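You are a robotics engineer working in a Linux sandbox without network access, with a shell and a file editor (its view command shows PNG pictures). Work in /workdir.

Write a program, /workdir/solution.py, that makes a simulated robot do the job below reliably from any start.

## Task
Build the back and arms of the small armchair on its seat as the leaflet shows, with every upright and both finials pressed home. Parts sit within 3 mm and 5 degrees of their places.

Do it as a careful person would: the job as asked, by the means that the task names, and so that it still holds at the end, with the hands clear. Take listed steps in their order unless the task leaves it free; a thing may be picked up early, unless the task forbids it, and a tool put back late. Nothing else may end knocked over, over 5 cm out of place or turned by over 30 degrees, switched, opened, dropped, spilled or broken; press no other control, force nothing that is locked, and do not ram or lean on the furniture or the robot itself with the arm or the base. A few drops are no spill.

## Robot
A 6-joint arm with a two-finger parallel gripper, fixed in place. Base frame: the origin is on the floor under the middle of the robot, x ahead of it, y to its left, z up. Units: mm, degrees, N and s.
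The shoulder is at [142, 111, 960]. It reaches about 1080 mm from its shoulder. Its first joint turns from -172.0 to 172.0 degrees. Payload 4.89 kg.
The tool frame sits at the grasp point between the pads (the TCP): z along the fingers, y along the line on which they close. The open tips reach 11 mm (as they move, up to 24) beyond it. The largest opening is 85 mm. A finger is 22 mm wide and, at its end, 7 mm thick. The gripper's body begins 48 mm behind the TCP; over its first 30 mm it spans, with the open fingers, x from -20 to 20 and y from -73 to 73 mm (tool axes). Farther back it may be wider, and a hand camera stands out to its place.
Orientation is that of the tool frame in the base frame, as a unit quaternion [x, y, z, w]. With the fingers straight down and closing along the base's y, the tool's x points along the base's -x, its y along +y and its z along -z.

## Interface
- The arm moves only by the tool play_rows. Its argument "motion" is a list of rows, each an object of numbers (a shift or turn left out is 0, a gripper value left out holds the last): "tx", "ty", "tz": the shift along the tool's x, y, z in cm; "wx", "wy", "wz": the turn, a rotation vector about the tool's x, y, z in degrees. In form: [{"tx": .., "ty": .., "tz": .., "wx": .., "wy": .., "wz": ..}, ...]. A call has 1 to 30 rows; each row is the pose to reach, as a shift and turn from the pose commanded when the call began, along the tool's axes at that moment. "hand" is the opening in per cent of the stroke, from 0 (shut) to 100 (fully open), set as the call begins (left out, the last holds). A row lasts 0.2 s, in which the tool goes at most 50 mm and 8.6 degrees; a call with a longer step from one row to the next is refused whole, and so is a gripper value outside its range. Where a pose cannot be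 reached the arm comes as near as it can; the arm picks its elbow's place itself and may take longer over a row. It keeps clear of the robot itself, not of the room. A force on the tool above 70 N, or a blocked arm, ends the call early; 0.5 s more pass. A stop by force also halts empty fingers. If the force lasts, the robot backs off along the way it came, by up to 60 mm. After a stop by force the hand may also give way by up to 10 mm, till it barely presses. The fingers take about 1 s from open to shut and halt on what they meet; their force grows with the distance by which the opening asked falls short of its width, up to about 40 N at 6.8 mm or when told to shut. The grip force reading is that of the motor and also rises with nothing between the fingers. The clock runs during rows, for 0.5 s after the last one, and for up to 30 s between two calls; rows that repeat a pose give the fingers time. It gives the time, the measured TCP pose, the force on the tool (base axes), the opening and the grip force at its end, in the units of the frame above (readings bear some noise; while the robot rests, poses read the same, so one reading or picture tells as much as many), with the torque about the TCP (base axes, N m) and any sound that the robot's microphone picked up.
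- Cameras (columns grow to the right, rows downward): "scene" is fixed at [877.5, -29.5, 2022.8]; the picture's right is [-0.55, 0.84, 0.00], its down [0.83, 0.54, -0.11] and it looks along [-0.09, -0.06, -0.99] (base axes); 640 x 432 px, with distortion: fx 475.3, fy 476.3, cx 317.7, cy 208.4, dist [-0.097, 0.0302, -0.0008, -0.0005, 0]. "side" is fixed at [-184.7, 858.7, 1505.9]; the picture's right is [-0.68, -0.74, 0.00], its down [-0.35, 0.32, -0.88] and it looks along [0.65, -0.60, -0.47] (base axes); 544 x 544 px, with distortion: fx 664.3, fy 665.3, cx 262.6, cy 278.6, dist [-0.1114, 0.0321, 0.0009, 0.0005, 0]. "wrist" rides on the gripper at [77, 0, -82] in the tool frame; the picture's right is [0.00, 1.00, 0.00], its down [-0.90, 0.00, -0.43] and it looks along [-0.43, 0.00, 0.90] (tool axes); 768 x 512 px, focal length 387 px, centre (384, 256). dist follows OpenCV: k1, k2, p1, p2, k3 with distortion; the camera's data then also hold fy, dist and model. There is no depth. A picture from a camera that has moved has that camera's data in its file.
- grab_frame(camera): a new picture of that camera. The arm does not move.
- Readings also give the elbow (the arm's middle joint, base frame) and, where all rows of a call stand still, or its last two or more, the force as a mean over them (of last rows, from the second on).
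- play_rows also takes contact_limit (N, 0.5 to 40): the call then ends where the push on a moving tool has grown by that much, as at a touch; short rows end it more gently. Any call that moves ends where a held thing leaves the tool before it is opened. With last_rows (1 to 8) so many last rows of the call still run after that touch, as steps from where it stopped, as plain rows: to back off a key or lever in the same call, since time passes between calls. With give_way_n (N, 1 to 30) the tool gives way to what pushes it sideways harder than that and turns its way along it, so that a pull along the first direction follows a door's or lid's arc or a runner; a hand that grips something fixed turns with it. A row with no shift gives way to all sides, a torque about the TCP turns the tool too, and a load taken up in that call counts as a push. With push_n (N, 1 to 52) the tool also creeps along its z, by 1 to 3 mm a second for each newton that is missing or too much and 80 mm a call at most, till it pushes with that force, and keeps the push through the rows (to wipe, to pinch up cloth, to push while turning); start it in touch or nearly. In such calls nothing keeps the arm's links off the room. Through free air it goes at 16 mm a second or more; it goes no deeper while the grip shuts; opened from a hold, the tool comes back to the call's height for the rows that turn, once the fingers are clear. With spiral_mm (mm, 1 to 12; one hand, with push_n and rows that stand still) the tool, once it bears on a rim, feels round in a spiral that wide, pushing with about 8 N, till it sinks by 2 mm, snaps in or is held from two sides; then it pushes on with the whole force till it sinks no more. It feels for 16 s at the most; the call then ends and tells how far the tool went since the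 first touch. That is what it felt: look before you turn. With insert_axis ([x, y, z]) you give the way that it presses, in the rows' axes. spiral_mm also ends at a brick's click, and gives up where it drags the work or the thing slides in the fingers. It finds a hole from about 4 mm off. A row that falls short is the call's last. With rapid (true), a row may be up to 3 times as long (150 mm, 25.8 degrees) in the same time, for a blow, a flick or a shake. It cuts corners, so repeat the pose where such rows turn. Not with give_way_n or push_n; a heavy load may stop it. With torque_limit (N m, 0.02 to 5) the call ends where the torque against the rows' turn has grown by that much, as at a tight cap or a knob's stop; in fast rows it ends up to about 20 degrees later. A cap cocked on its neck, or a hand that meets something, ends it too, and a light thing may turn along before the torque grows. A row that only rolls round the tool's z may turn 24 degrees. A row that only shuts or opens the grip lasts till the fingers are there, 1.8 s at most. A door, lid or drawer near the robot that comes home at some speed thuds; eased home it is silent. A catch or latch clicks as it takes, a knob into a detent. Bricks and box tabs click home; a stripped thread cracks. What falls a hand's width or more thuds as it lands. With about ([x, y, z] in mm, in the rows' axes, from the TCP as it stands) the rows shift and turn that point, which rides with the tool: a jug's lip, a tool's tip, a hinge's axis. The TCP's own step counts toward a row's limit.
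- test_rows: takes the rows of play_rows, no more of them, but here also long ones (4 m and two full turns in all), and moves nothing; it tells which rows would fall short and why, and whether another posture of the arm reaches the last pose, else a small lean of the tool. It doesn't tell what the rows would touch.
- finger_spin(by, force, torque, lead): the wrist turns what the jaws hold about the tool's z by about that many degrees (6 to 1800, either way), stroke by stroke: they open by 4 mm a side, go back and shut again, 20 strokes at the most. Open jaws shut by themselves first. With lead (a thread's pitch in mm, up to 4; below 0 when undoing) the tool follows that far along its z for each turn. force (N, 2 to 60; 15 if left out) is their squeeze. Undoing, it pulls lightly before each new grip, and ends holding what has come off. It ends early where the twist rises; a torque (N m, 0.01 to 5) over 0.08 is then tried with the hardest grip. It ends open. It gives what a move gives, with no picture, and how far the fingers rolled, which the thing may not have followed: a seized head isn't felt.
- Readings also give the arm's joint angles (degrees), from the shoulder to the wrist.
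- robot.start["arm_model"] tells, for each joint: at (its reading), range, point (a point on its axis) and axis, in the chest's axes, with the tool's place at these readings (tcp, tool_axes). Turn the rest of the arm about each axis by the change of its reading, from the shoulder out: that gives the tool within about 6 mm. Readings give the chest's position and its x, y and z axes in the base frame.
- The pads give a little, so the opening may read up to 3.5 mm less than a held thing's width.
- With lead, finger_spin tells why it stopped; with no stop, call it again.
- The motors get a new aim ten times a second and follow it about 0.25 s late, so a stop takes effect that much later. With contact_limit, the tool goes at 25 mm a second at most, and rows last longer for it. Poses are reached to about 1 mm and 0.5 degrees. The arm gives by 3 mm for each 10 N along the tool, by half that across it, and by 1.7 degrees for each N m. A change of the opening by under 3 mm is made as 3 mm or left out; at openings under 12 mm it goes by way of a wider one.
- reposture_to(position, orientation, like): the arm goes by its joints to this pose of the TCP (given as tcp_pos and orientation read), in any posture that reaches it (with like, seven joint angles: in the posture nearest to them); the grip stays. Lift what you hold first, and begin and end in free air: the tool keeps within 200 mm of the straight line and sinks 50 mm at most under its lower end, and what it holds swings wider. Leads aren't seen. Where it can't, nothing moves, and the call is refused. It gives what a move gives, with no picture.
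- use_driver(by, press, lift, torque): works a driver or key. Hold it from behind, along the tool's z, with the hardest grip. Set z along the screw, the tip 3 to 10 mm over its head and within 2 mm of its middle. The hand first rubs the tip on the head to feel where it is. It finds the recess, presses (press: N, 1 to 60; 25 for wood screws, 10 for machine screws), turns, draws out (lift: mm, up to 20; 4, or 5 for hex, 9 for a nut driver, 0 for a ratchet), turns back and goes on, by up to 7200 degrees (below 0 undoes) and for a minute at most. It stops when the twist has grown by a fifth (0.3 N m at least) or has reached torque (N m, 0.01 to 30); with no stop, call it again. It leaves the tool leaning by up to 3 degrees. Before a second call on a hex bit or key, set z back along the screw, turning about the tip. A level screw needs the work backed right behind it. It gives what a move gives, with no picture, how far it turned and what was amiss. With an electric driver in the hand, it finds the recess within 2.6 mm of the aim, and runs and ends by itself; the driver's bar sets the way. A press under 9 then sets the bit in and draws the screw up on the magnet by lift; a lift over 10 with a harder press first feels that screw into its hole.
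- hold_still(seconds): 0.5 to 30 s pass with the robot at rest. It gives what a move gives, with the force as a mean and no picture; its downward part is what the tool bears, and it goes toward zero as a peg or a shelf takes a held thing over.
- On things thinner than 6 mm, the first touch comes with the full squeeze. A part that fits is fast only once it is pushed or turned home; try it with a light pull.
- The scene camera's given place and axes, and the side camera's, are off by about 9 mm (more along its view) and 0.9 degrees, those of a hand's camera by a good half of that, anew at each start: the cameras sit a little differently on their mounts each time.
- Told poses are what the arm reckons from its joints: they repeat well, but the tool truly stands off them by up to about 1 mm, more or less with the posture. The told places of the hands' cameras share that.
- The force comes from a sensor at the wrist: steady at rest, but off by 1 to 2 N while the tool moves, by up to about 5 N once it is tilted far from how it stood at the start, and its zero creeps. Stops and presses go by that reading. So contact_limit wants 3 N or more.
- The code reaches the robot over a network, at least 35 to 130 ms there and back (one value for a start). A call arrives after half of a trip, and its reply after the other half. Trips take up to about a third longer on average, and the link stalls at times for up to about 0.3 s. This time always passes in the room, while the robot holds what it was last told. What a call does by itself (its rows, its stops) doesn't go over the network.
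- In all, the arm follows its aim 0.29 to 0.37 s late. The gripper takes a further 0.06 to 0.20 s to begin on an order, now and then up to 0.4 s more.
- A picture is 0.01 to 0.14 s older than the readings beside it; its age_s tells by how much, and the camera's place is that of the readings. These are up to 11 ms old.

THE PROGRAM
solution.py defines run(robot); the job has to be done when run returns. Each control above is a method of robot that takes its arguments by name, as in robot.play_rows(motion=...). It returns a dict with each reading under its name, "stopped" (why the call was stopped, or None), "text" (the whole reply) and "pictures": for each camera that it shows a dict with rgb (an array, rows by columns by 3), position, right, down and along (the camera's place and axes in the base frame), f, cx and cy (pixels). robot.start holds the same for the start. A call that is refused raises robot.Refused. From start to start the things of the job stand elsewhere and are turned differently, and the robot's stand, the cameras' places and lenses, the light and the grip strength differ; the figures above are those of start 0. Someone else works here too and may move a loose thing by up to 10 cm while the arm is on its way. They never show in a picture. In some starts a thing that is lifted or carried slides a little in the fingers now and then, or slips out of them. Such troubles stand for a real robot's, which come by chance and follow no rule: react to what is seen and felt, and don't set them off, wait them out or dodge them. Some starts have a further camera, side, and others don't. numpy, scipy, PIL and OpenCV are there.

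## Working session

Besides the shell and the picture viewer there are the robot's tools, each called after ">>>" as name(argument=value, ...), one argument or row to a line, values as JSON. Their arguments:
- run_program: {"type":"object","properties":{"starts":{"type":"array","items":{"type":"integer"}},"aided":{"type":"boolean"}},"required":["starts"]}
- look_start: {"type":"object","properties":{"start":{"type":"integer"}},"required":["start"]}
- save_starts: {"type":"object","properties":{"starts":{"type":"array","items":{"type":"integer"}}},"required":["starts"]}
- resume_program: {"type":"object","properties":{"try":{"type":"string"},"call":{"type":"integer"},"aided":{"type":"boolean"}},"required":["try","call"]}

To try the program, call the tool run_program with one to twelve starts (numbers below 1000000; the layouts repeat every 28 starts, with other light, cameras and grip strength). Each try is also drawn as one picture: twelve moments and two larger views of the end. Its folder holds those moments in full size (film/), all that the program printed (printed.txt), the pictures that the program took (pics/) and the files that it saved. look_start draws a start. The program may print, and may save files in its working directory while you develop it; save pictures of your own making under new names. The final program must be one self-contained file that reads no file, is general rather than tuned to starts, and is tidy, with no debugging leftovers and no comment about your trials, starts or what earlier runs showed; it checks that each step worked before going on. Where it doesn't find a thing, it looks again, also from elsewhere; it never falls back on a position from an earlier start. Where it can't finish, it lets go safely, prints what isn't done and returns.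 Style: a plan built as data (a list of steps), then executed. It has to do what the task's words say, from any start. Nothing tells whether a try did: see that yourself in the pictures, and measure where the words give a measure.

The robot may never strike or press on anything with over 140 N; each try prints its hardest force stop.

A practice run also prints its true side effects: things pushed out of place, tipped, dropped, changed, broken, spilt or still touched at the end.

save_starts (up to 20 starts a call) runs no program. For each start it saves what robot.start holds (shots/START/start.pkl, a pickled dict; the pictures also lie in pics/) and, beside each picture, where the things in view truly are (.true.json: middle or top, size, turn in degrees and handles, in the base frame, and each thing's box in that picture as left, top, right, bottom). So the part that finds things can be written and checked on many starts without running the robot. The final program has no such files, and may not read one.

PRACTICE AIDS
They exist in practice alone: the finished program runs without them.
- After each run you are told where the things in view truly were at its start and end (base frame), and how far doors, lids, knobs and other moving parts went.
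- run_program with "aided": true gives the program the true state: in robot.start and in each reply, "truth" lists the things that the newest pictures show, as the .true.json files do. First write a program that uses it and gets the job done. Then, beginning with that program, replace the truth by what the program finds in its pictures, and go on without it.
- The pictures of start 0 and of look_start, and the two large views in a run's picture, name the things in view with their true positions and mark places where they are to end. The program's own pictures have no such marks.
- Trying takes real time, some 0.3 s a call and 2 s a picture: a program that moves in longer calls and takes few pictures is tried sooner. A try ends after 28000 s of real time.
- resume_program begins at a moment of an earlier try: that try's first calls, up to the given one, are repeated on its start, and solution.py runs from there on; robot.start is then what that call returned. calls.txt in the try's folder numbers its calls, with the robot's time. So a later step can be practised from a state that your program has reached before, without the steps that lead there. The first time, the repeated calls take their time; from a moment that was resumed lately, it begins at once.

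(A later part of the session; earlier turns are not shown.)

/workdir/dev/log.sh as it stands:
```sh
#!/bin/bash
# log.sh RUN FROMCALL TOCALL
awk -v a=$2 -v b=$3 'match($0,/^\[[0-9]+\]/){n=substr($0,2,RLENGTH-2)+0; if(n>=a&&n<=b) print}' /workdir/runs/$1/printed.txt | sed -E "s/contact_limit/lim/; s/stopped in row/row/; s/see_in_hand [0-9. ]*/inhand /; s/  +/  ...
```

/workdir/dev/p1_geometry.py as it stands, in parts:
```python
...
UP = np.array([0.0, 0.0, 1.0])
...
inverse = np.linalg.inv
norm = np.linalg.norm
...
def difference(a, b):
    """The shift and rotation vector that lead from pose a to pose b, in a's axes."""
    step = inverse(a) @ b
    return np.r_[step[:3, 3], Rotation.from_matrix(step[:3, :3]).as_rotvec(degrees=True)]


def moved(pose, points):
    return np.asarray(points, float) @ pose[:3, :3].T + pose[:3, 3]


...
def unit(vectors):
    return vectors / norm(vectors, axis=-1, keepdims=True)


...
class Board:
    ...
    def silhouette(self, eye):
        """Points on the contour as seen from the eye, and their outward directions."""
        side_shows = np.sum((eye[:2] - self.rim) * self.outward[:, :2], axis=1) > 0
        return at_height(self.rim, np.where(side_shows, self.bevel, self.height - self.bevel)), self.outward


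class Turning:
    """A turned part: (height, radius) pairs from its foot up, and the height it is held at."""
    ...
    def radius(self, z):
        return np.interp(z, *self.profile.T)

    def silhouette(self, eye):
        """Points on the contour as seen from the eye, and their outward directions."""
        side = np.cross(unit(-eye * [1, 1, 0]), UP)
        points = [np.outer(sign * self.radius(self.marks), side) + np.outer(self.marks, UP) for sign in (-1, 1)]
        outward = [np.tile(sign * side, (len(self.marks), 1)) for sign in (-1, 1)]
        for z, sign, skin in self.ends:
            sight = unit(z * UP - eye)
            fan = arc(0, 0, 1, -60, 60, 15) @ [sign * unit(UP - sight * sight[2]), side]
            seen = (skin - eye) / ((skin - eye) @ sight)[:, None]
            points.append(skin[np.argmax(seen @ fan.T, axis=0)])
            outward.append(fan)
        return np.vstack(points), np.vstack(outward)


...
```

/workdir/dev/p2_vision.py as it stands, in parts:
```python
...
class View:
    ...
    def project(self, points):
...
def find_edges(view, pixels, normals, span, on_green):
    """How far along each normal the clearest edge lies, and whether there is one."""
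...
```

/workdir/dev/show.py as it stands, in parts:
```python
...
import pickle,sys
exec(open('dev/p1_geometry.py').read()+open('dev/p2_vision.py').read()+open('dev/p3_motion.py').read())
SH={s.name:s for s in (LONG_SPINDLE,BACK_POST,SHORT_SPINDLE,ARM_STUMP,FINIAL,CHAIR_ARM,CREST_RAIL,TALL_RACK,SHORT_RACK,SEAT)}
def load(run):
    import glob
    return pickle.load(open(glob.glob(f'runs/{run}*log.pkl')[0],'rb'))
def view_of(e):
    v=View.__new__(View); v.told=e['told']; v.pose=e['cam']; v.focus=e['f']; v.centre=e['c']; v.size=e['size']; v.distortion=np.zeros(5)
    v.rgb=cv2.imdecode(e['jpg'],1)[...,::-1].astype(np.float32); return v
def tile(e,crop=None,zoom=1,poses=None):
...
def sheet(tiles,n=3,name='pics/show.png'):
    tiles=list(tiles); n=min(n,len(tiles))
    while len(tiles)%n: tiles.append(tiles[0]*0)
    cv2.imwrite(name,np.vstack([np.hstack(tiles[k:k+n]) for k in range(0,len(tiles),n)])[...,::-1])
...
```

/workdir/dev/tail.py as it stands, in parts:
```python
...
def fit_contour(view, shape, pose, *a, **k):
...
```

```bash
cd /workdir; cut -c1-170 runs/015_start3/printed.txt | head -40
```

```text
[538] === step 15 put on a crest rail t=0
before back post -120.0 [1.6 1.5] 0.9 true-fit [1.  0.6 1.6] yaw -67.0 tilt 0
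before long spindle -76.0 [ 0.8 -0.6] 0.77 true-fit [0.5 0.6 1.1] yaw -31.0 tilt 0
before long spindle -38.0 [ 1.2 -1.1] 0.95 true-fit [0.8 0.6 2.1] yaw -36.0 tilt 0
before long spindle 0.0 [ 1.6 -1.2] 0.96 true-fit [0.3 0.6 1.1] yaw -103.0 tilt 0
before long spindle 38.0 [ 1.1 -0.5] 0.88 true-fit [0.9 0.6 2.1] yaw -105.0 tilt 0
before long spindle 76.0 [ 0.4 -0.1] 0.99 true-fit [0.8 0.6 2.1] yaw -172.0 tilt 0
before back post 120.0 [-4.5 -1.2] 1.0 true-fit [-1.5 -0.4  1.6] yaw -129.0 tilt 1
[543]    set_gap<_exp<carry_out {'hand': 0.0} [ 702.8   45.9 1095. ] F [-0.4  2.8 -0.1] gap 0.0 25.2   
[546]    shift<_exp<carry_out {'contact_limit': 3} [ 741.2   69.5 1029.8] F [-1.1  0.4  0.3] gap 0.0 24.5 stopped in row 20: touch  
[547]    shift<_exp<carry_out  [ 741.6   69.8 1029.8] F [-1.5  0.5  0.5] gap 0.0 24.7   
[548]    shift<_exp<carry_out  [ 742.9   69.7 1029.6] F [-2.4  0.7  0.2] gap 0.0 24.8   
[549]    shift<_exp<carry_out  [ 744.1   69.9 1029.5] F [-2.3  0.8  0.3] gap 0.0 24.9   
[550]    shift<_exp<carry_out  [ 745.4   69.6 1029.8] F [-2.   1.   0.7] gap 0.0 24.7   
[551]    shift<_exp<carry_out  [ 746.1   69.2 1029.8] F [-2.5  1.2  0.3] gap 0.0 25.1   
[552]    shift<_exp<carry_out  [ 747.5   69.3 1029.8] F [-3.2  0.8 -0. ] gap 0.0 25.0   
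[553]    shift<_exp<carry_out  [ 748.2   69.6 1029.7] F [-3.2  0.5 -0.1] gap 0.0 24.6   
[554]    shift<_exp<carry_out  [ 749.6   69.5 1029.7] F [-3.2  0.4 -0.1] gap 0.0 25.2   
[555]    shift<_exp<carry_out  [ 730.8   69.  1030.1] F [ 0.9  0.4 -0. ] gap 0.0 25.8   
[556]    shift<_exp<carry_out  [ 730.6   69.2 1089.6] F [0.7 0.3 0.1] gap 0.0 24.7   
after back post -120.0 [1.6 1. ] 0.86 true-fit [1.  0.6 1.6] yaw -68.0 tilt 0
after long spindle -76.0 [ 1.4 -1. ] 0.84 true-fit [0.5 0.6 1.1] yaw -31.0 tilt 0
after long spindle -38.0 [ 2.3 -1.9] 0.97 true-fit [ 0.8 -0.4  2.1] yaw -36.0 tilt 0
after long spindle 0.0 [ 2.  -0.9] 0.98 true-fit [ 1.3 -0.4  1.1] yaw -104.0 tilt 0
after long spindle 38.0 [ 2.5 -0.9] 0.87 true-fit [ 1.9 -0.4  2.1] yaw -105.0 tilt 0
after long spindle 76.0 [ 2.3 -0.4] 1.0 true-fit [2.8 0.6 2.1] yaw -172.0 tilt 0
after back post 120.0 [-7.2 -8.2] 0.31 true-fit [ 7.5 -0.4  1.6] yaw -130.0 tilt 2
                                                                                                                                                                          
calls 562 real 52 cpu 4
```

```bash
cd /workdir; cat > /tmp/t4.py <<'E'
import sys; __name__='x'; exec(open('dev/show.py').read())
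np.set_printoptions(suppress=True,precision=1,linewidth=200)
for r in sys.argv[1:]:
    L=load(f'{r}/'); S=pickle.load(open(f'runs/{r}/states.pkl','rb')); seat=np.array(S[2]['chair'][1])
    print(r)
    for e in L:
        if e['who'].startswith(('see','thread')) and e['shape'] in('chair arm','crest rail','ball finial','short spindle'):
            t=e['truth']; t=t['things'] if isinstance(t,dict) else t
            out=[]
            for x in t:
                p=moved(inverse(seat),x['centre'])
                if abs(p[1])<150 and any(k in x['name'] for k in('post','rail','finial','chair arm')) and p[2]>100: out.append((x['name'][-4:],round(p[1]/100),*p[:2].round(1).tolist()))
            print('  ',e['who'][:6],e['shape'][-5:],' '.join(f'{a}[{x},{y}]' for a,_,x,y in sorted(out)))
E
python /tmp/t4.py 014_start{3,9,15}
```

```text
014_start3
   see_in indle post[0.0,-120.4] post[6.5,120.6]
   see_in indle post[0.0,-120.4] post[6.5,120.6]
   see_in indle post[0.0,-120.4] post[3.5,119.6]
   see_in indle post[0.0,-120.4] post[3.5,119.6]
   see_in r arm  arm[-88.0,-120.2] post[0.0,-119.4] post[1.5,120.6]
   thread r arm  arm[-88.0,-119.2] post[1.0,-119.4] post[1.5,120.6]
   see_in r arm  arm[-88.0,-119.2]  arm[-87.5,120.8] post[1.0,-119.4] post[1.5,120.6]
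   thread r arm  arm[-88.0,-119.2]  arm[-90.5,119.8] post[1.0,-119.4] post[-1.5,119.6]
   see_in  rail  arm[-88.0,-119.2]  arm[-90.5,119.8] post[1.0,-119.4] post[-1.5,119.6] rail[8.3,-0.4]
   see_in  rail  arm[-90.0,-119.2]  arm[-90.5,120.8] post[-1.0,-119.4] post[-1.5,120.6] rail[4.3,0.6]
   see_in  rail  arm[-88.0,-119.2]  arm[-88.5,120.8] post[0.0,-120.4] post[0.5,119.6] rail[7.3,-1.4]
014_start9
   see_in indle post[4.3,-119.0] post[2.9,119.0]
   see_in indle post[3.3,-119.0] post[2.9,119.0]
   see_in r arm  arm[-86.7,-119.8] post[1.3,-120.0] post[0.9,119.0]
   thread r arm  arm[-87.7,-120.8] post[1.3,-120.0] post[0.9,119.0]
   see_in r arm  arm[-87.7,-120.8]  arm[-87.1,120.2] post[1.3,-120.0] post[0.9,119.0]
   thread r arm  arm[-87.7,-120.8]  arm[-87.1,121.2] post[1.3,-120.0] post[1.9,121.0]
   see_in  rail  arm[-87.7,-120.8]  arm[-87.1,121.2] post[1.3,-120.0] post[1.9,121.0] rail[9.6,1.0]
   thread  rail  arm[-89.7,-119.8]  arm[-89.1,120.2] post[-0.7,-119.0] post[0.9,121.0] rail[7.6,1.0]
   see_in inial  arm[-89.7,-119.8]  arm[-89.1,120.2] nial[0.3,-120.0] post[-0.7,-119.0] post[0.9,121.0] rail[7.6,1.0]
   see_in inial  arm[-88.7,-119.8]  arm[-89.1,120.2] nial[0.3,-120.0] nial[-0.1,120.0] post[0.3,-120.0] post[-0.1,121.0] rail[7.6,1.0]
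014_start15
   see_in indle post[2.1,-118.4] post[0.9,119.6]
   see_in indle post[2.1,-118.4] post[0.9,119.6]
   see_in indle post[2.1,-118.4] post[0.9,119.6]
   see_in r arm  arm[-89.9,-119.5] post[2.1,-119.4] post[0.9,119.6]
   thread r arm  arm[-86.9,-119.5] post[3.1,-119.4] post[0.9,119.6]
   see_in r arm  arm[-86.9,-119.5]  arm[-90.1,119.5] post[3.1,-119.4] post[0.9,119.6]
   thread r arm  arm[-86.9,-119.5]  arm[-87.1,120.5] post[2.1,-119.4] post[1.9,120.6]
   see_in  rail  arm[-86.9,-119.5]  arm[-87.1,120.5] post[2.1,-119.4] post[1.9,120.6] rail[8.0,-0.4]
   see_in  rail  arm[-87.9,-119.5]  arm[-88.1,120.5] post[1.1,-120.4] post[0.9,118.6] rail[5.0,1.6]
   thread  rail  arm[-86.9,-119.5]  arm[-86.1,120.5] post[2.1,-120.4] post[2.9,119.6] rail[12.0,-1.4]
   see_in inial  arm[-86.9,-119.5]  arm[-86.1,120.5] nial[0.1,-120.4] post[2.1,-120.4] post[2.9,119.6] rail[12.0,-1.4]
   see_in inial  arm[-88.9,-119.5]  arm[-87.1,120.5] nial[0.1,-119.4] nial[-0.1,120.6] post[1.1,-119.4] post[1.9,120.6] rail[9.0,0.6]
```

```bash
cd /workdir; for rs in "3 8" "9 7"; do set -- $rs; n=$(grep "=== step $2 " runs/014_start$1/printed.txt | sed -E 's/\[([0-9]+)\].*/\1/'); m=$(grep "=== step $(($2+1)) " runs/014_start$1/printed.txt | sed -E 's/\[([0-9]+)\].*/\1/'); echo "--- $1"; dev/log.sh 014_start$1 $((n+12)) $m 150; done
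```

```text
--- 3
[288] set_gap<take<fetch hand: 0.0 [808.1 274.7 868.7] F [0.4 2.2 -1.3] gap 23.5 34.6 
[289] shift<take<fetch lim: 6 [808.4 274.8 913.4] F [0.6 2. -1.4] gap 23.5 34.3 
[295] fit#27 inhand back post moved [0.2 -0.8 0.5 -0.3 -0.4 -0.] share 0.93 yaw -39.3 true-fit [1. -1. 0.1] yaw -138.0 tilt 0
[299] shift<feel_down<enter lim: 5 [744.6 72.7 875.8] F [-1.2 2.9 -1.3] gap 23.5 35.1 row 11: touch 
[300] spiral<enter push_n: 9.0, spiral_mm: 4.5 [749.1 74.3 867.8] F [-0.9 2.6 7.5] gap 23.5 34.8 time: 781.3
[301] shift<feel_down<enter lim: 5 [749. 74. 867.8] F [-1.7 2.7 0.8] gap 23.5 34.5 row 4: touch 
[302] shift<press [749.3 74. 867.8] F [-2. 2.1 7.4] gap 23.5 34.6 
[303] shift<press [749.2 74. 867.8] F [-2.2 2.2 11.6] gap 23.5 35.4 
[304] shift<press [749. 74.1 867.7] F [-2.6 2. 17.4] gap 23.5 35.6 
[305] shift<press [749.3 74.4 867.3] F [-2.3 1.9 21.] gap 23.5 34.5 
[306] shift<press [749.2 74.2 863.6] F [-2.7 1.1 19.] gap 23.5 34.7 snap 
[307] shift<relax<press [748.9 74. 863.7] F [-1.2 1.8 4.2] gap 23.5 34.1 
[308] shift<relax<press [748.8 73.9 863.7] F [-1.1 2. 1.4] gap 23.5 34.8 
[309] set_gap<let_go hand: 42.4 [748.8 73.9 863.7] F [-0.7 2.3 1.] gap 35.9 0.0 
[310] === step 9 press in a short spindle t=800
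--- 9
[300] fit#25 inhand back post moved [-0.7 -0.2 -2.7 -0.1 -0.3 0.] share 0.97 yaw 41.3 true-fit [1.6 1. -0.9] yaw -64.0 tilt 1
[304] shift<touch_off<enter lim: 4 [780.1 -135.1 887.] F [0. 0.2 0.] gap 23.2 28.6 row 15: touch 
[305] shift<touch_off<enter [780.4 -133.9 898.5] F [-0. 0.2 -1.3] gap 23.2 29.2 
[306] fit#26 inhand back post moved [2.1 0.3 -0. 0. -1.6 0.] share 0.96 yaw 41.0 true-fit [2.7 1.8 0.7] yaw -64.0 tilt 0
[309] shift<feel_down<enter lim: 5 [796.6 -122.3 880.8] F [0.3 0.4 -1.9] gap 23.2 29.0 row 11: touch 
[310] spiral<enter push_n: 9.0, spiral_mm: 4.5 [801.2 -121. 871.8] F [-0.5 0.3 6.4] gap 23.6 28.8 time: 819.0
[311] shift<feel_down<enter lim: 5 [801.2 -121.5 871.5] F [-1.5 0. -0.5] gap 23.6 29.2 row 4: touch 
[312] shift<press [800.8 -122.2 871.7] F [-2.3 0.8 5.5] gap 23.6 28.8 
[313] shift<press [801.3 -122.1 871.6] F [-3.3 0.8 9.6] gap 23.6 29.0 
[314] shift<press [801.2 -122.6 871.5] F [-1.9 1.4 15.3] gap 23.6 28.8 
[315] shift<press [801.5 -123.3 870.] F [-1.6 1.4 17.1] gap 23.6 28.6 
[316] shift<press [801.4 -122.7 867.6] F [-1.3 1.2 17.1] gap 23.6 28.9 
[317] shift<press [801.5 -122.5 864.8] F [-1.1 1.1 16.8] gap 23.2 28.7 
[318] shift<relax<press [801.7 -122.2 864.8] F [-1.8 -0.2 2.5] gap 23.2 28.4 
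[319] shift<relax<press [801.4 -122.2 864.9] F [-1.3 0. -0.5] gap 23.2 28.6 
[320] set_gap<let_go hand: 42.4 [801.4 -122.2 864.9] F [-0.3 -0. -0.8] gap 35.9 0.0 
[322] set_gap<tamp hand: 0.0 [762.7 -156.1 919.4] F [-0.1 0.3 -1.] gap 0.0 22.8 
[328] shift<tamp lim: 5 [798.7 -116.9 1046.1] F [-0.4 0.4 1.3] gap 0.0 23.0 
[329] shift<tamp lim: 5 [798.8 -117. 1045.9] F [-0.3 0.4 -0.2] gap 0.0 23.7 row 4: touch 
[330] shift<press<tamp [798.9 -117.1 1045.9] F [-0.4 0.5 3.4] gap 0.0 23.0 
[331] shift<press<tamp [798.7 -116.5 1045.7] F [-0.2 0.2 8.7] gap 0.0 19.3 
[332] shift<press<tamp [798.9 -116.6 1045.2] F [-0.2 0.2 11.7] gap 0.0 19.0 
[333] shift<press<tamp [799.3 -117.1 1044.6] F [-0.2 0.2 15.3] gap 0.0 19.0 
[334] shift<press<tamp [797.9 -116.9 1040.9] F [-0.6 0.6 14.3] gap 0.0 19.2 snap 
[335] shift<relax<press [798.1 -116.8 1041.1] F [-0.6 0.4 3.5] gap 0.0 23.2 
[336] shift<relax<press [798.1 -116.8 1041.2] F [-0.5 0.4 -0.3] gap 0.0 22.5 
[337] shift<tamp [798.5 -116.9 1085.9] F [-0.2 0.5 -0.9] gap 0.0 22.8 
[337] === step 8 press in a back post t=880
```

```bash
cd /workdir; for r in 0 3 7 9 10 11 15 22; do n=$(grep "=== step 13 " runs/014_start$r/printed.txt | sed -E 's/\[([0-9]+)\].*/\1/'); echo "--- $r"; dev/log.sh 014_start$r $n 2000 150 | grep -E "inhand|spiral<|feel_down" | sed -E 's/\[[0-9]+\] //; s/fit#[0-9]+ inhand //; s/ share/ s/; s/ yaw [-0-9.]+//g; s/shift<feel_down<enter lim: 5 \[[-0-9. ]* ([0-9.]+)\] F.*/f\1/; s/spiral<enter.*4.5 \[[-0-9. ]* ([0-9.]+)\] F.*/S\1/; s/chair |crest |ball //; s/ moved//; s/true-fit/t/' | awk '/^[fS][0-9]/{printf " %s",$0;next}{printf "\n%s",$0}'; echo; done 2>&1 | grep -v '^$'
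```

```text
--- 0
arm [-1.1 -0.4 -3.5 0. 1.3 0.2] s 0.83 t [2. 2.5 2.] tilt 0 f1005.7 f966. f925.5 f890.9
arm [0.8 -0.4 0.8 -0.1 0.3 0.1] s 0.79 t [1.1 2.3 -0.7] tilt 0 f1003.9 f963.1 f923.3 f891.5
shift<feel_down<put_down lim: 4 [752.9 451.5 775.1] F [-0.7 0.3 0.1] gap 20.6 39.9 row 20: touch 
rail [-0.1 5.7 5.2 -0.7 -0.2 -0.2] s 0.74 t [-0.4 -5.9 -5.3] tilt 0 f1054.6 S1054.5 f1054.5 S1054.3
rail [-0.5 3.6 5.6 -0.6 -0.1 -0.2] s 0.78 t [0.8 -9.5 -9.7] tilt 1
--- 3
arm [-0.5 -0.5 5.1 -0. -1.3 0.] s 0.87 t [0.8 0.5 -2.7] tilt 0 f1002.8 f962. f921.5 f890.3
arm [-0. -0.4 4.8 -0. -1.1 0.1] s 0.82 t [0.7 0.8 -2.3] tilt 0 f1002.6 f962.1 f921.6 f890.8 S890.9 f890.9
rail [0.8 -2.8 2.1 -1.4 0.1 -0.1] s 0.91 t [-1.2 1.7 -0.9] tilt 0 f1042.8 S1010.7 f1010.7 S1010.2
rail [0.1 -1.5 0.3 0.3 0. 0.1] s 0.86 t [-1.1 3.7 -1.8] tilt 1 f1014.3 f1010.6 S1010. f1010. S1010.
rail [0.1 0.3 -0.9 -1. 0. 0.] s 0.92 t [-1.3 2.7 -0.1] tilt 0 f1015.8 f1010.5 S1010.4 f1010.3 S1010.2
--- 7
arm [-1.5 0.2 -6. 0. 2.3 0.] s 0.78 t [1.2 0.1 3.4] tilt 0 f1006.7 f966.6 f925.9 f891.7
arm [-0.5 -0.2 0.3 -0. 0.2 -0.] s 0.88 t [0.9 -0.2 0.] tilt 0 f1004.6 f964.4 f923.9 f891.2
shift<feel_down<put_down lim: 4 [782.3 385.3 774.6] F [0.4 -0.1 -0.5] gap 20.8 44.5 row 20: touch 
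rail [0.5 5.3 0.2 0.7 -0.1 -0.1] s 0.60 t [-0.4 -6. -2.6] tilt 3 f1055.3 S1055.6 f1055.6 S1055.5
rail [-0.5 3. 6.6 -0.2 -0. -0.1] s 0.70 t [-0.4 -8. -8.4] tilt 1
--- 9
arm [-0.4 0.1 3.9 0. -0.8 0.] s 0.92 t [2. 0. -1.3] tilt 0 f1003.6 f963.5 f923.2 f891.
arm [-0.8 -0.3 4.1 0. -0.8 0.1] s 0.85 t [1.7 0.6 -2.3] tilt 0 f1003.3 f962.8 f922.8 f891.1
rail [0.7 1.3 -0.1 0.2 -0.2 -0.] s 0.98 t [0.3 0.2 0.2] tilt 1 f1042.9 S996.6 f996.6
finial [-1.5 0.1 1.2 -0. 0.7 -0.] s 0.62 t [1.1 -0.1 -0.1] tilt 0 f1032.4
finial [-1.2 -0.2 1.1 0. 0.6 0.] s 0.67 t [1.2 0.8 0.7] tilt 1 f1034.3
--- 10
arm [-1.2 0.7 -0.4 0. 0.4 -0.1] s 0.81 t [0.8 -1. -0.9] tilt 1 f1004.9 f964.4 f923.7 f891.9
arm [-1.4 0.5 0.7 0. 0.1 -0.1] s 0.83 t [1.2 -1.2 -0.7] tilt 0 f1005. f964.4 f924. f891.4
rail [0. -0.1 1.3 -0.2 -0.1 -0.] s 0.97 t [-0. 1. -1.9] tilt 0 f1014.2 f997.4
finial [-1.6 0.4 1.4 -0.1 0.5 -0.] s 0.73 t [1.2 -0.9 0.1] tilt 1 f1033.1
finial [-1.1 0.7 1.3 -0. 0.6 -0.] s 0.67 t [0.2 -1.1 0.1] tilt 1 f1033.5
--- 11
arm [-1.1 0.2 -2.2 0. 1.1 0.2] s 0.82 t [1.5 -0.4 1.4] tilt 0 f1007.4 f966.7 f926.8 f892.6
arm [-0.8 -0. 0.4 -0. 0.2 0.1] s 0.88 t [0.9 -0.5 -0.2] tilt 1 f1004.6 f964.3 f924. f890.9
shift<feel_down<put_down lim: 4 [803.7 293.5 774.7] F [0.2 0.2 0.8] gap 20.7 42.0 row 20: touch 
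rail [0.2 2.2 0.8 0.2 -0.1 0.] s 0.97 t [-0.1 -3.5 0.5] tilt 1 f1018.6 f1010.8 S998.8 f998.8
finial [1.2 0.3 5.4 0. 0. 0.] s 0.72 t [-1.6 -0.5 -4.3] tilt 1 f1032.9
finial [-1.4 0.1 0.5 -0. 0.4 0.] s 0.67 t [0.7 -1.2 -0.] tilt 1 f1032.9
--- 15
arm [-2.5 -0.1 0.8 -0. 0.5 -0.] s 0.85 t [1.1 0.7 -3.7] tilt 3 f1003.6 f963.3 f923.3 f891.5
arm [-2.9 -0.3 0.5 0. 0.5 0.] s 0.79 t [1.3 0.2 -4.] tilt 3 f1004.2 f964. f923.7 f891.9
rail [0.6 -5.3 3.6 -2.5 0.6 -0.] s 0.90 t [-0.8 3.8 -1.9] tilt 0 f1051. S1050.9 f1050.8 S1050.8
rail [0.4 1.7 -1.6 -1.1 0.1 -0.1] s 0.95 t [-0.8 2.1 -0.3] tilt 0 f1042.2 S995.7 f995.8
finial [-1.1 -0.1 1.5 -0.1 0.8 -0.] s 0.63 t [0.5 -0.1 0.] tilt 0 f1043.8 S1035.7 f1035.7
finial [-1. -0. 0.5 0. 0.4 0.] s 0.63 t [-0.2 0.8 0.7] tilt 0 f1033.7
--- 22
arm [1.2 0.5 0.5 0. -0.2 -0.1] s 0.76 t [1.4 -0.6 0.5] tilt 0 f1005. f964.6 f924.3 f891.1
arm [-0.4 -0.2 -0.3 0. 0.8 -0.2] s 0.84 t [1.4 0.4 -0.7] tilt 0 f1004. f964.1 f923.8 f891.3
shift<feel_down<put_down lim: 4 [801.5 333.6 777.] F [0.3 -0.5 0.1] gap 20.8 35.0 row 20: touch 
rail [0.7 2.3 -0.4 0.1 -0.1 -0.1] s 0.60 t [-0.7 -2.1 1.2] tilt 1 f1019.2 f1006.6 S998.4 f998.4
finial [-1.4 -0. 2.6 0. 0.4 -0.] s 0.56 t [2.3 0. -1.8] tilt 0 f1044.3 S1033.1 f1033.
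finial [-2.1 0.3 2.4 -0. 0.7 -0.] s 0.62 t [3. 0.8 -1.8] tilt 1 f1033.1
```

```bash
cd /workdir; python - <<'E'
import sys; __name__='x'; exec(open('dev/show.py').read())
T=[]
for r in (9,10,22):
    L=load(f'014_start{r}/')
    es=[e for e in L if e['shape']=='ball finial']
    for e in es[:2]:
        v=view_of(e); c=v.project(moved(e['pose'],[0,0,15])); h=50 if e['who']=='take' else 100
        x0,y0=int(c[0])-h,int(c[1])-(h if h==50 else 130)
        T.append(tile(e,(x0,y0,x0+2*h,y0+2*h),250/h))
sheet([T[i] for i in (0,2,4,1,3,5)],3)
E
```

```text
(no output)
```

View /workdir/pics/show.png

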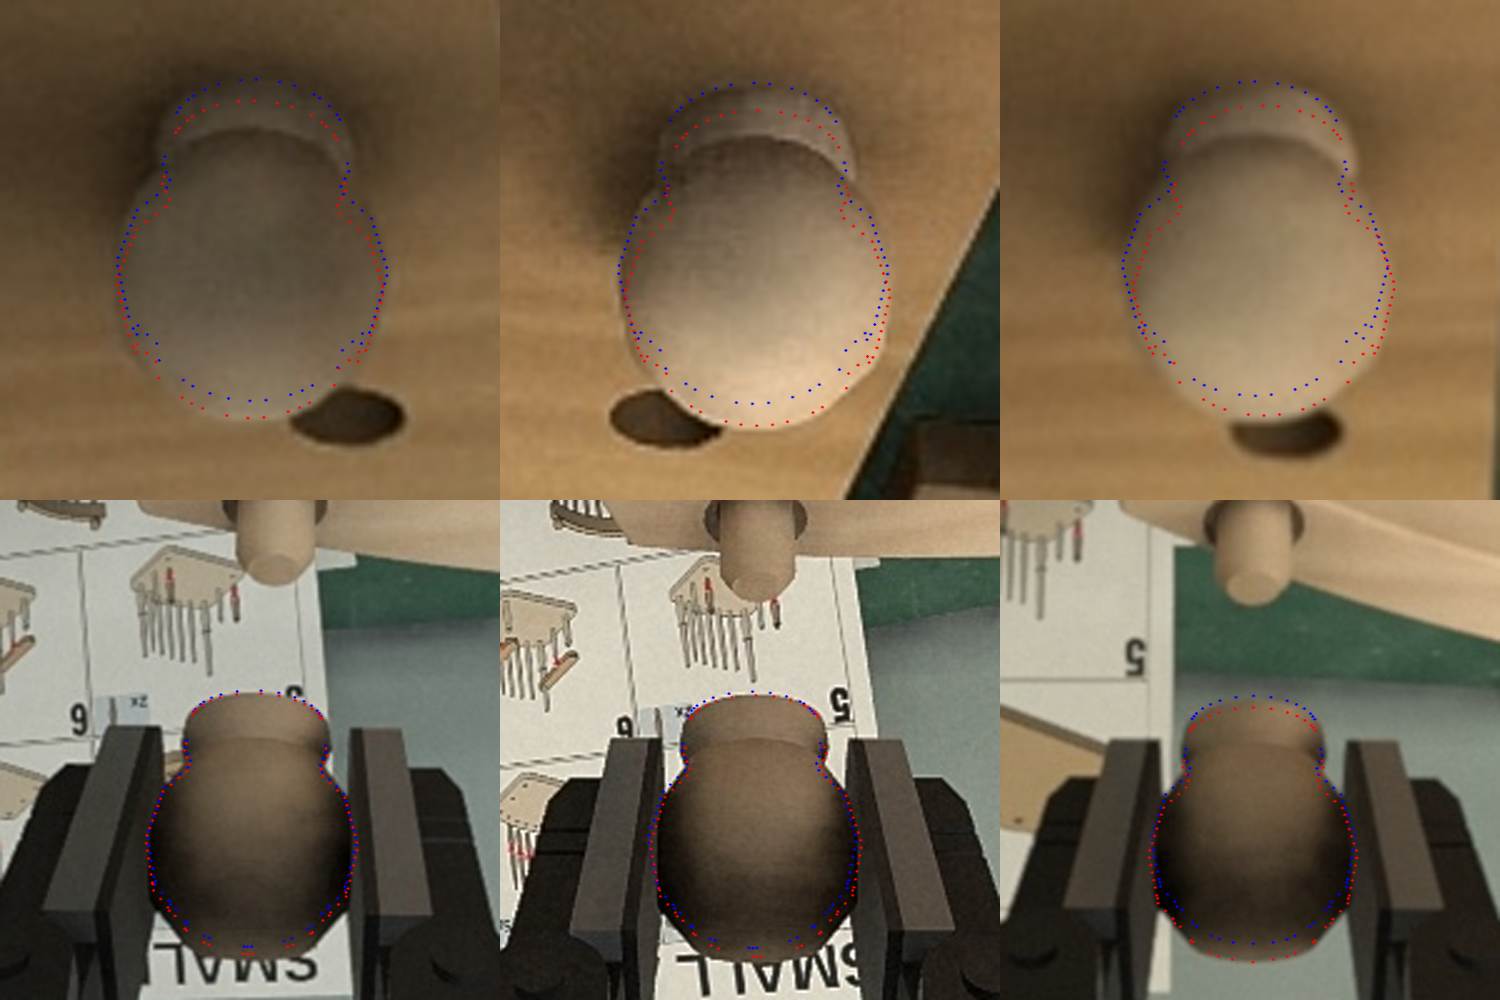

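```bash
cd /workdir; python - <<'E'
import re
p='dev/p1_geometry.py'; s=open(p).read()
old=s[s.index('        side = np.cross(unit(-eye'):s.index('        for z, sign, skin in self.ends:')]
new='''        toward = unit(eye * [1, 1, 0])
        side = np.cross(UP, toward)
        radii, slopes = self.radius(self.marks), self.radius(self.marks + 0.5) - self.radius(self.marks - 0.5)
        cosines = (radii + slopes * (eye[2] - self.marks)) / norm(eye[:2])
        marks, radii, slopes, cosines = (a[np.abs(cosines) < 0.8, None] for a in (self.marks, radii, slopes, cosines))
        spokes = [cosines * toward + sign * np.sqrt(1 - cosines ** 2) * side for sign in (-1, 1)]
        points = [radii * spoke + marks * UP for spoke in spokes]
        outward = [spoke - slopes * UP for spoke in spokes]
'''
s=s.replace(old,new); open(p,'w').write(s)
E
cat > /tmp/t5.py <<'E'
import sys; __name__='x'; exec(open('dev/show.py').read())
np.set_printoptions(suppress=True,precision=2,linewidth=200)
D=[]
for r in (9,10,11,15,22):
    for e in load(f'014_start{r}/'):
        if e['shape']=='ball finial': D.append((view_of(e),e['pose'],e['who']))
def shape(p): return Turning('f',[(0,p[0]),(p[1],p[2]),(p[3],p[4]),(p[5],p[6]),(p[7],p[8]),(p[9],p[10]),(30,p[11])],17)
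def score(p,poses):
    sh=shape(p); tot=0
    for (v,_,w),pose in zip(D,poses):
        eye=moved(inverse(pose),v.eye); pts,out=sh.silhouette(eye)
        px,al=(v.project(moved(pose,pts+0.1*st)) for st in (0,unit(np.cross(out,pts-eye))))
        n=unit(al-px)[:,::-1]*[1,-1]
        off,ok=find_edges(v,px,n,4,False); tot+=np.mean(ok/(1+(off/0.7)**2))
    return tot/len(D)
p=np.array([9.8,5,9.8,7,9,11,12,17,13.4,24,12.3,7.5]); poses=[d[1] for d in D]
for it in range(3):
    fits=[fit_contour(v,shape(p),q,[.7,.7,0,0,0,0],4) for v,q,w in D]; poses=[f[0] for f in fits]
    best=score(p,poses)
    for st in (1,.4,.2):
        for k in range(len(p)):
            for sg in (1,-1):
                q=p.copy(); q[k]+=sg*st; sc=score(q,poses)
                if sc>best: best,p=sc,q
    print(p,round(best,3),np.round([f[1] for f in fits],2))
print(np.array([difference(d[1],q)[:2] for d,q in zip(D,poses)]).T)
T=[]
for i in (0,4,16,1,5,17):
    v,q,w=D[i]; SH['ball finial']=shape(p); e=dict(told=v.told,cam=v.pose,f=v.focus,c=v.centre,size=v.size,jpg=cv2.imencode('.png',v.rgb.astype(np.uint8)[...,::-1])[1],shape='ball finial',pose=q,out=poses[i])
    c=v.project(moved(q,[0,0,15])); h=50 if w=='take' else 100
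    T.append(tile(e,(int(c[0])-h,int(c[1])-h,int(c[0])+h,int(c[1])+h),200/h))
sheet(T,3)
E
python /tmp/t5.py
```

```text
[ 9.4  5.6 10.4  6.4  9.  10.6 12.  17.6 13.4 24.8 12.3  7.5] 0.639 [0.73 0.71 0.86 0.69 0.82 0.77 0.76 0.68 0.71 0.85 0.78 0.79 0.73 0.59 0.78 0.79 0.79 0.83 0.82 0.86]
[ 9.4  6.  10.6  6.4  9.  11.2 12.  17.6 13.4 24.8 12.3  7.5] 0.666 [0.87 0.9  0.93 0.95 0.93 0.88 0.79 0.94 0.82 0.85 0.86 0.88 0.82 0.86 0.87 0.88 0.82 0.91 0.92 0.91]
[ 9.2  6.4 10.6  6.2  9.  11.2 12.  17.6 13.4 24.8 12.3  7.5] 0.666 [0.84 0.91 0.93 0.95 0.89 0.9  0.82 0.94 0.8  0.87 0.84 0.91 0.82 0.91 0.87 0.85 0.83 0.97 0.91 0.94]
[[ 0.06  0.41  0.41  0.62  0.63  0.63  0.33  1.15  0.24  0.21  0.04 -0.63 -0.07  1.42  0.28 -0.02  0.63  0.74  0.43  0.51]
 [-0.16 -0.05 -0.21 -0.3   0.14  0.48  0.17  0.83  0.91  0.22  1.05  0.21 -0.13 -0.13 -0.32 -0.13  0.15 -0.03 -0.03  0.24]]
```

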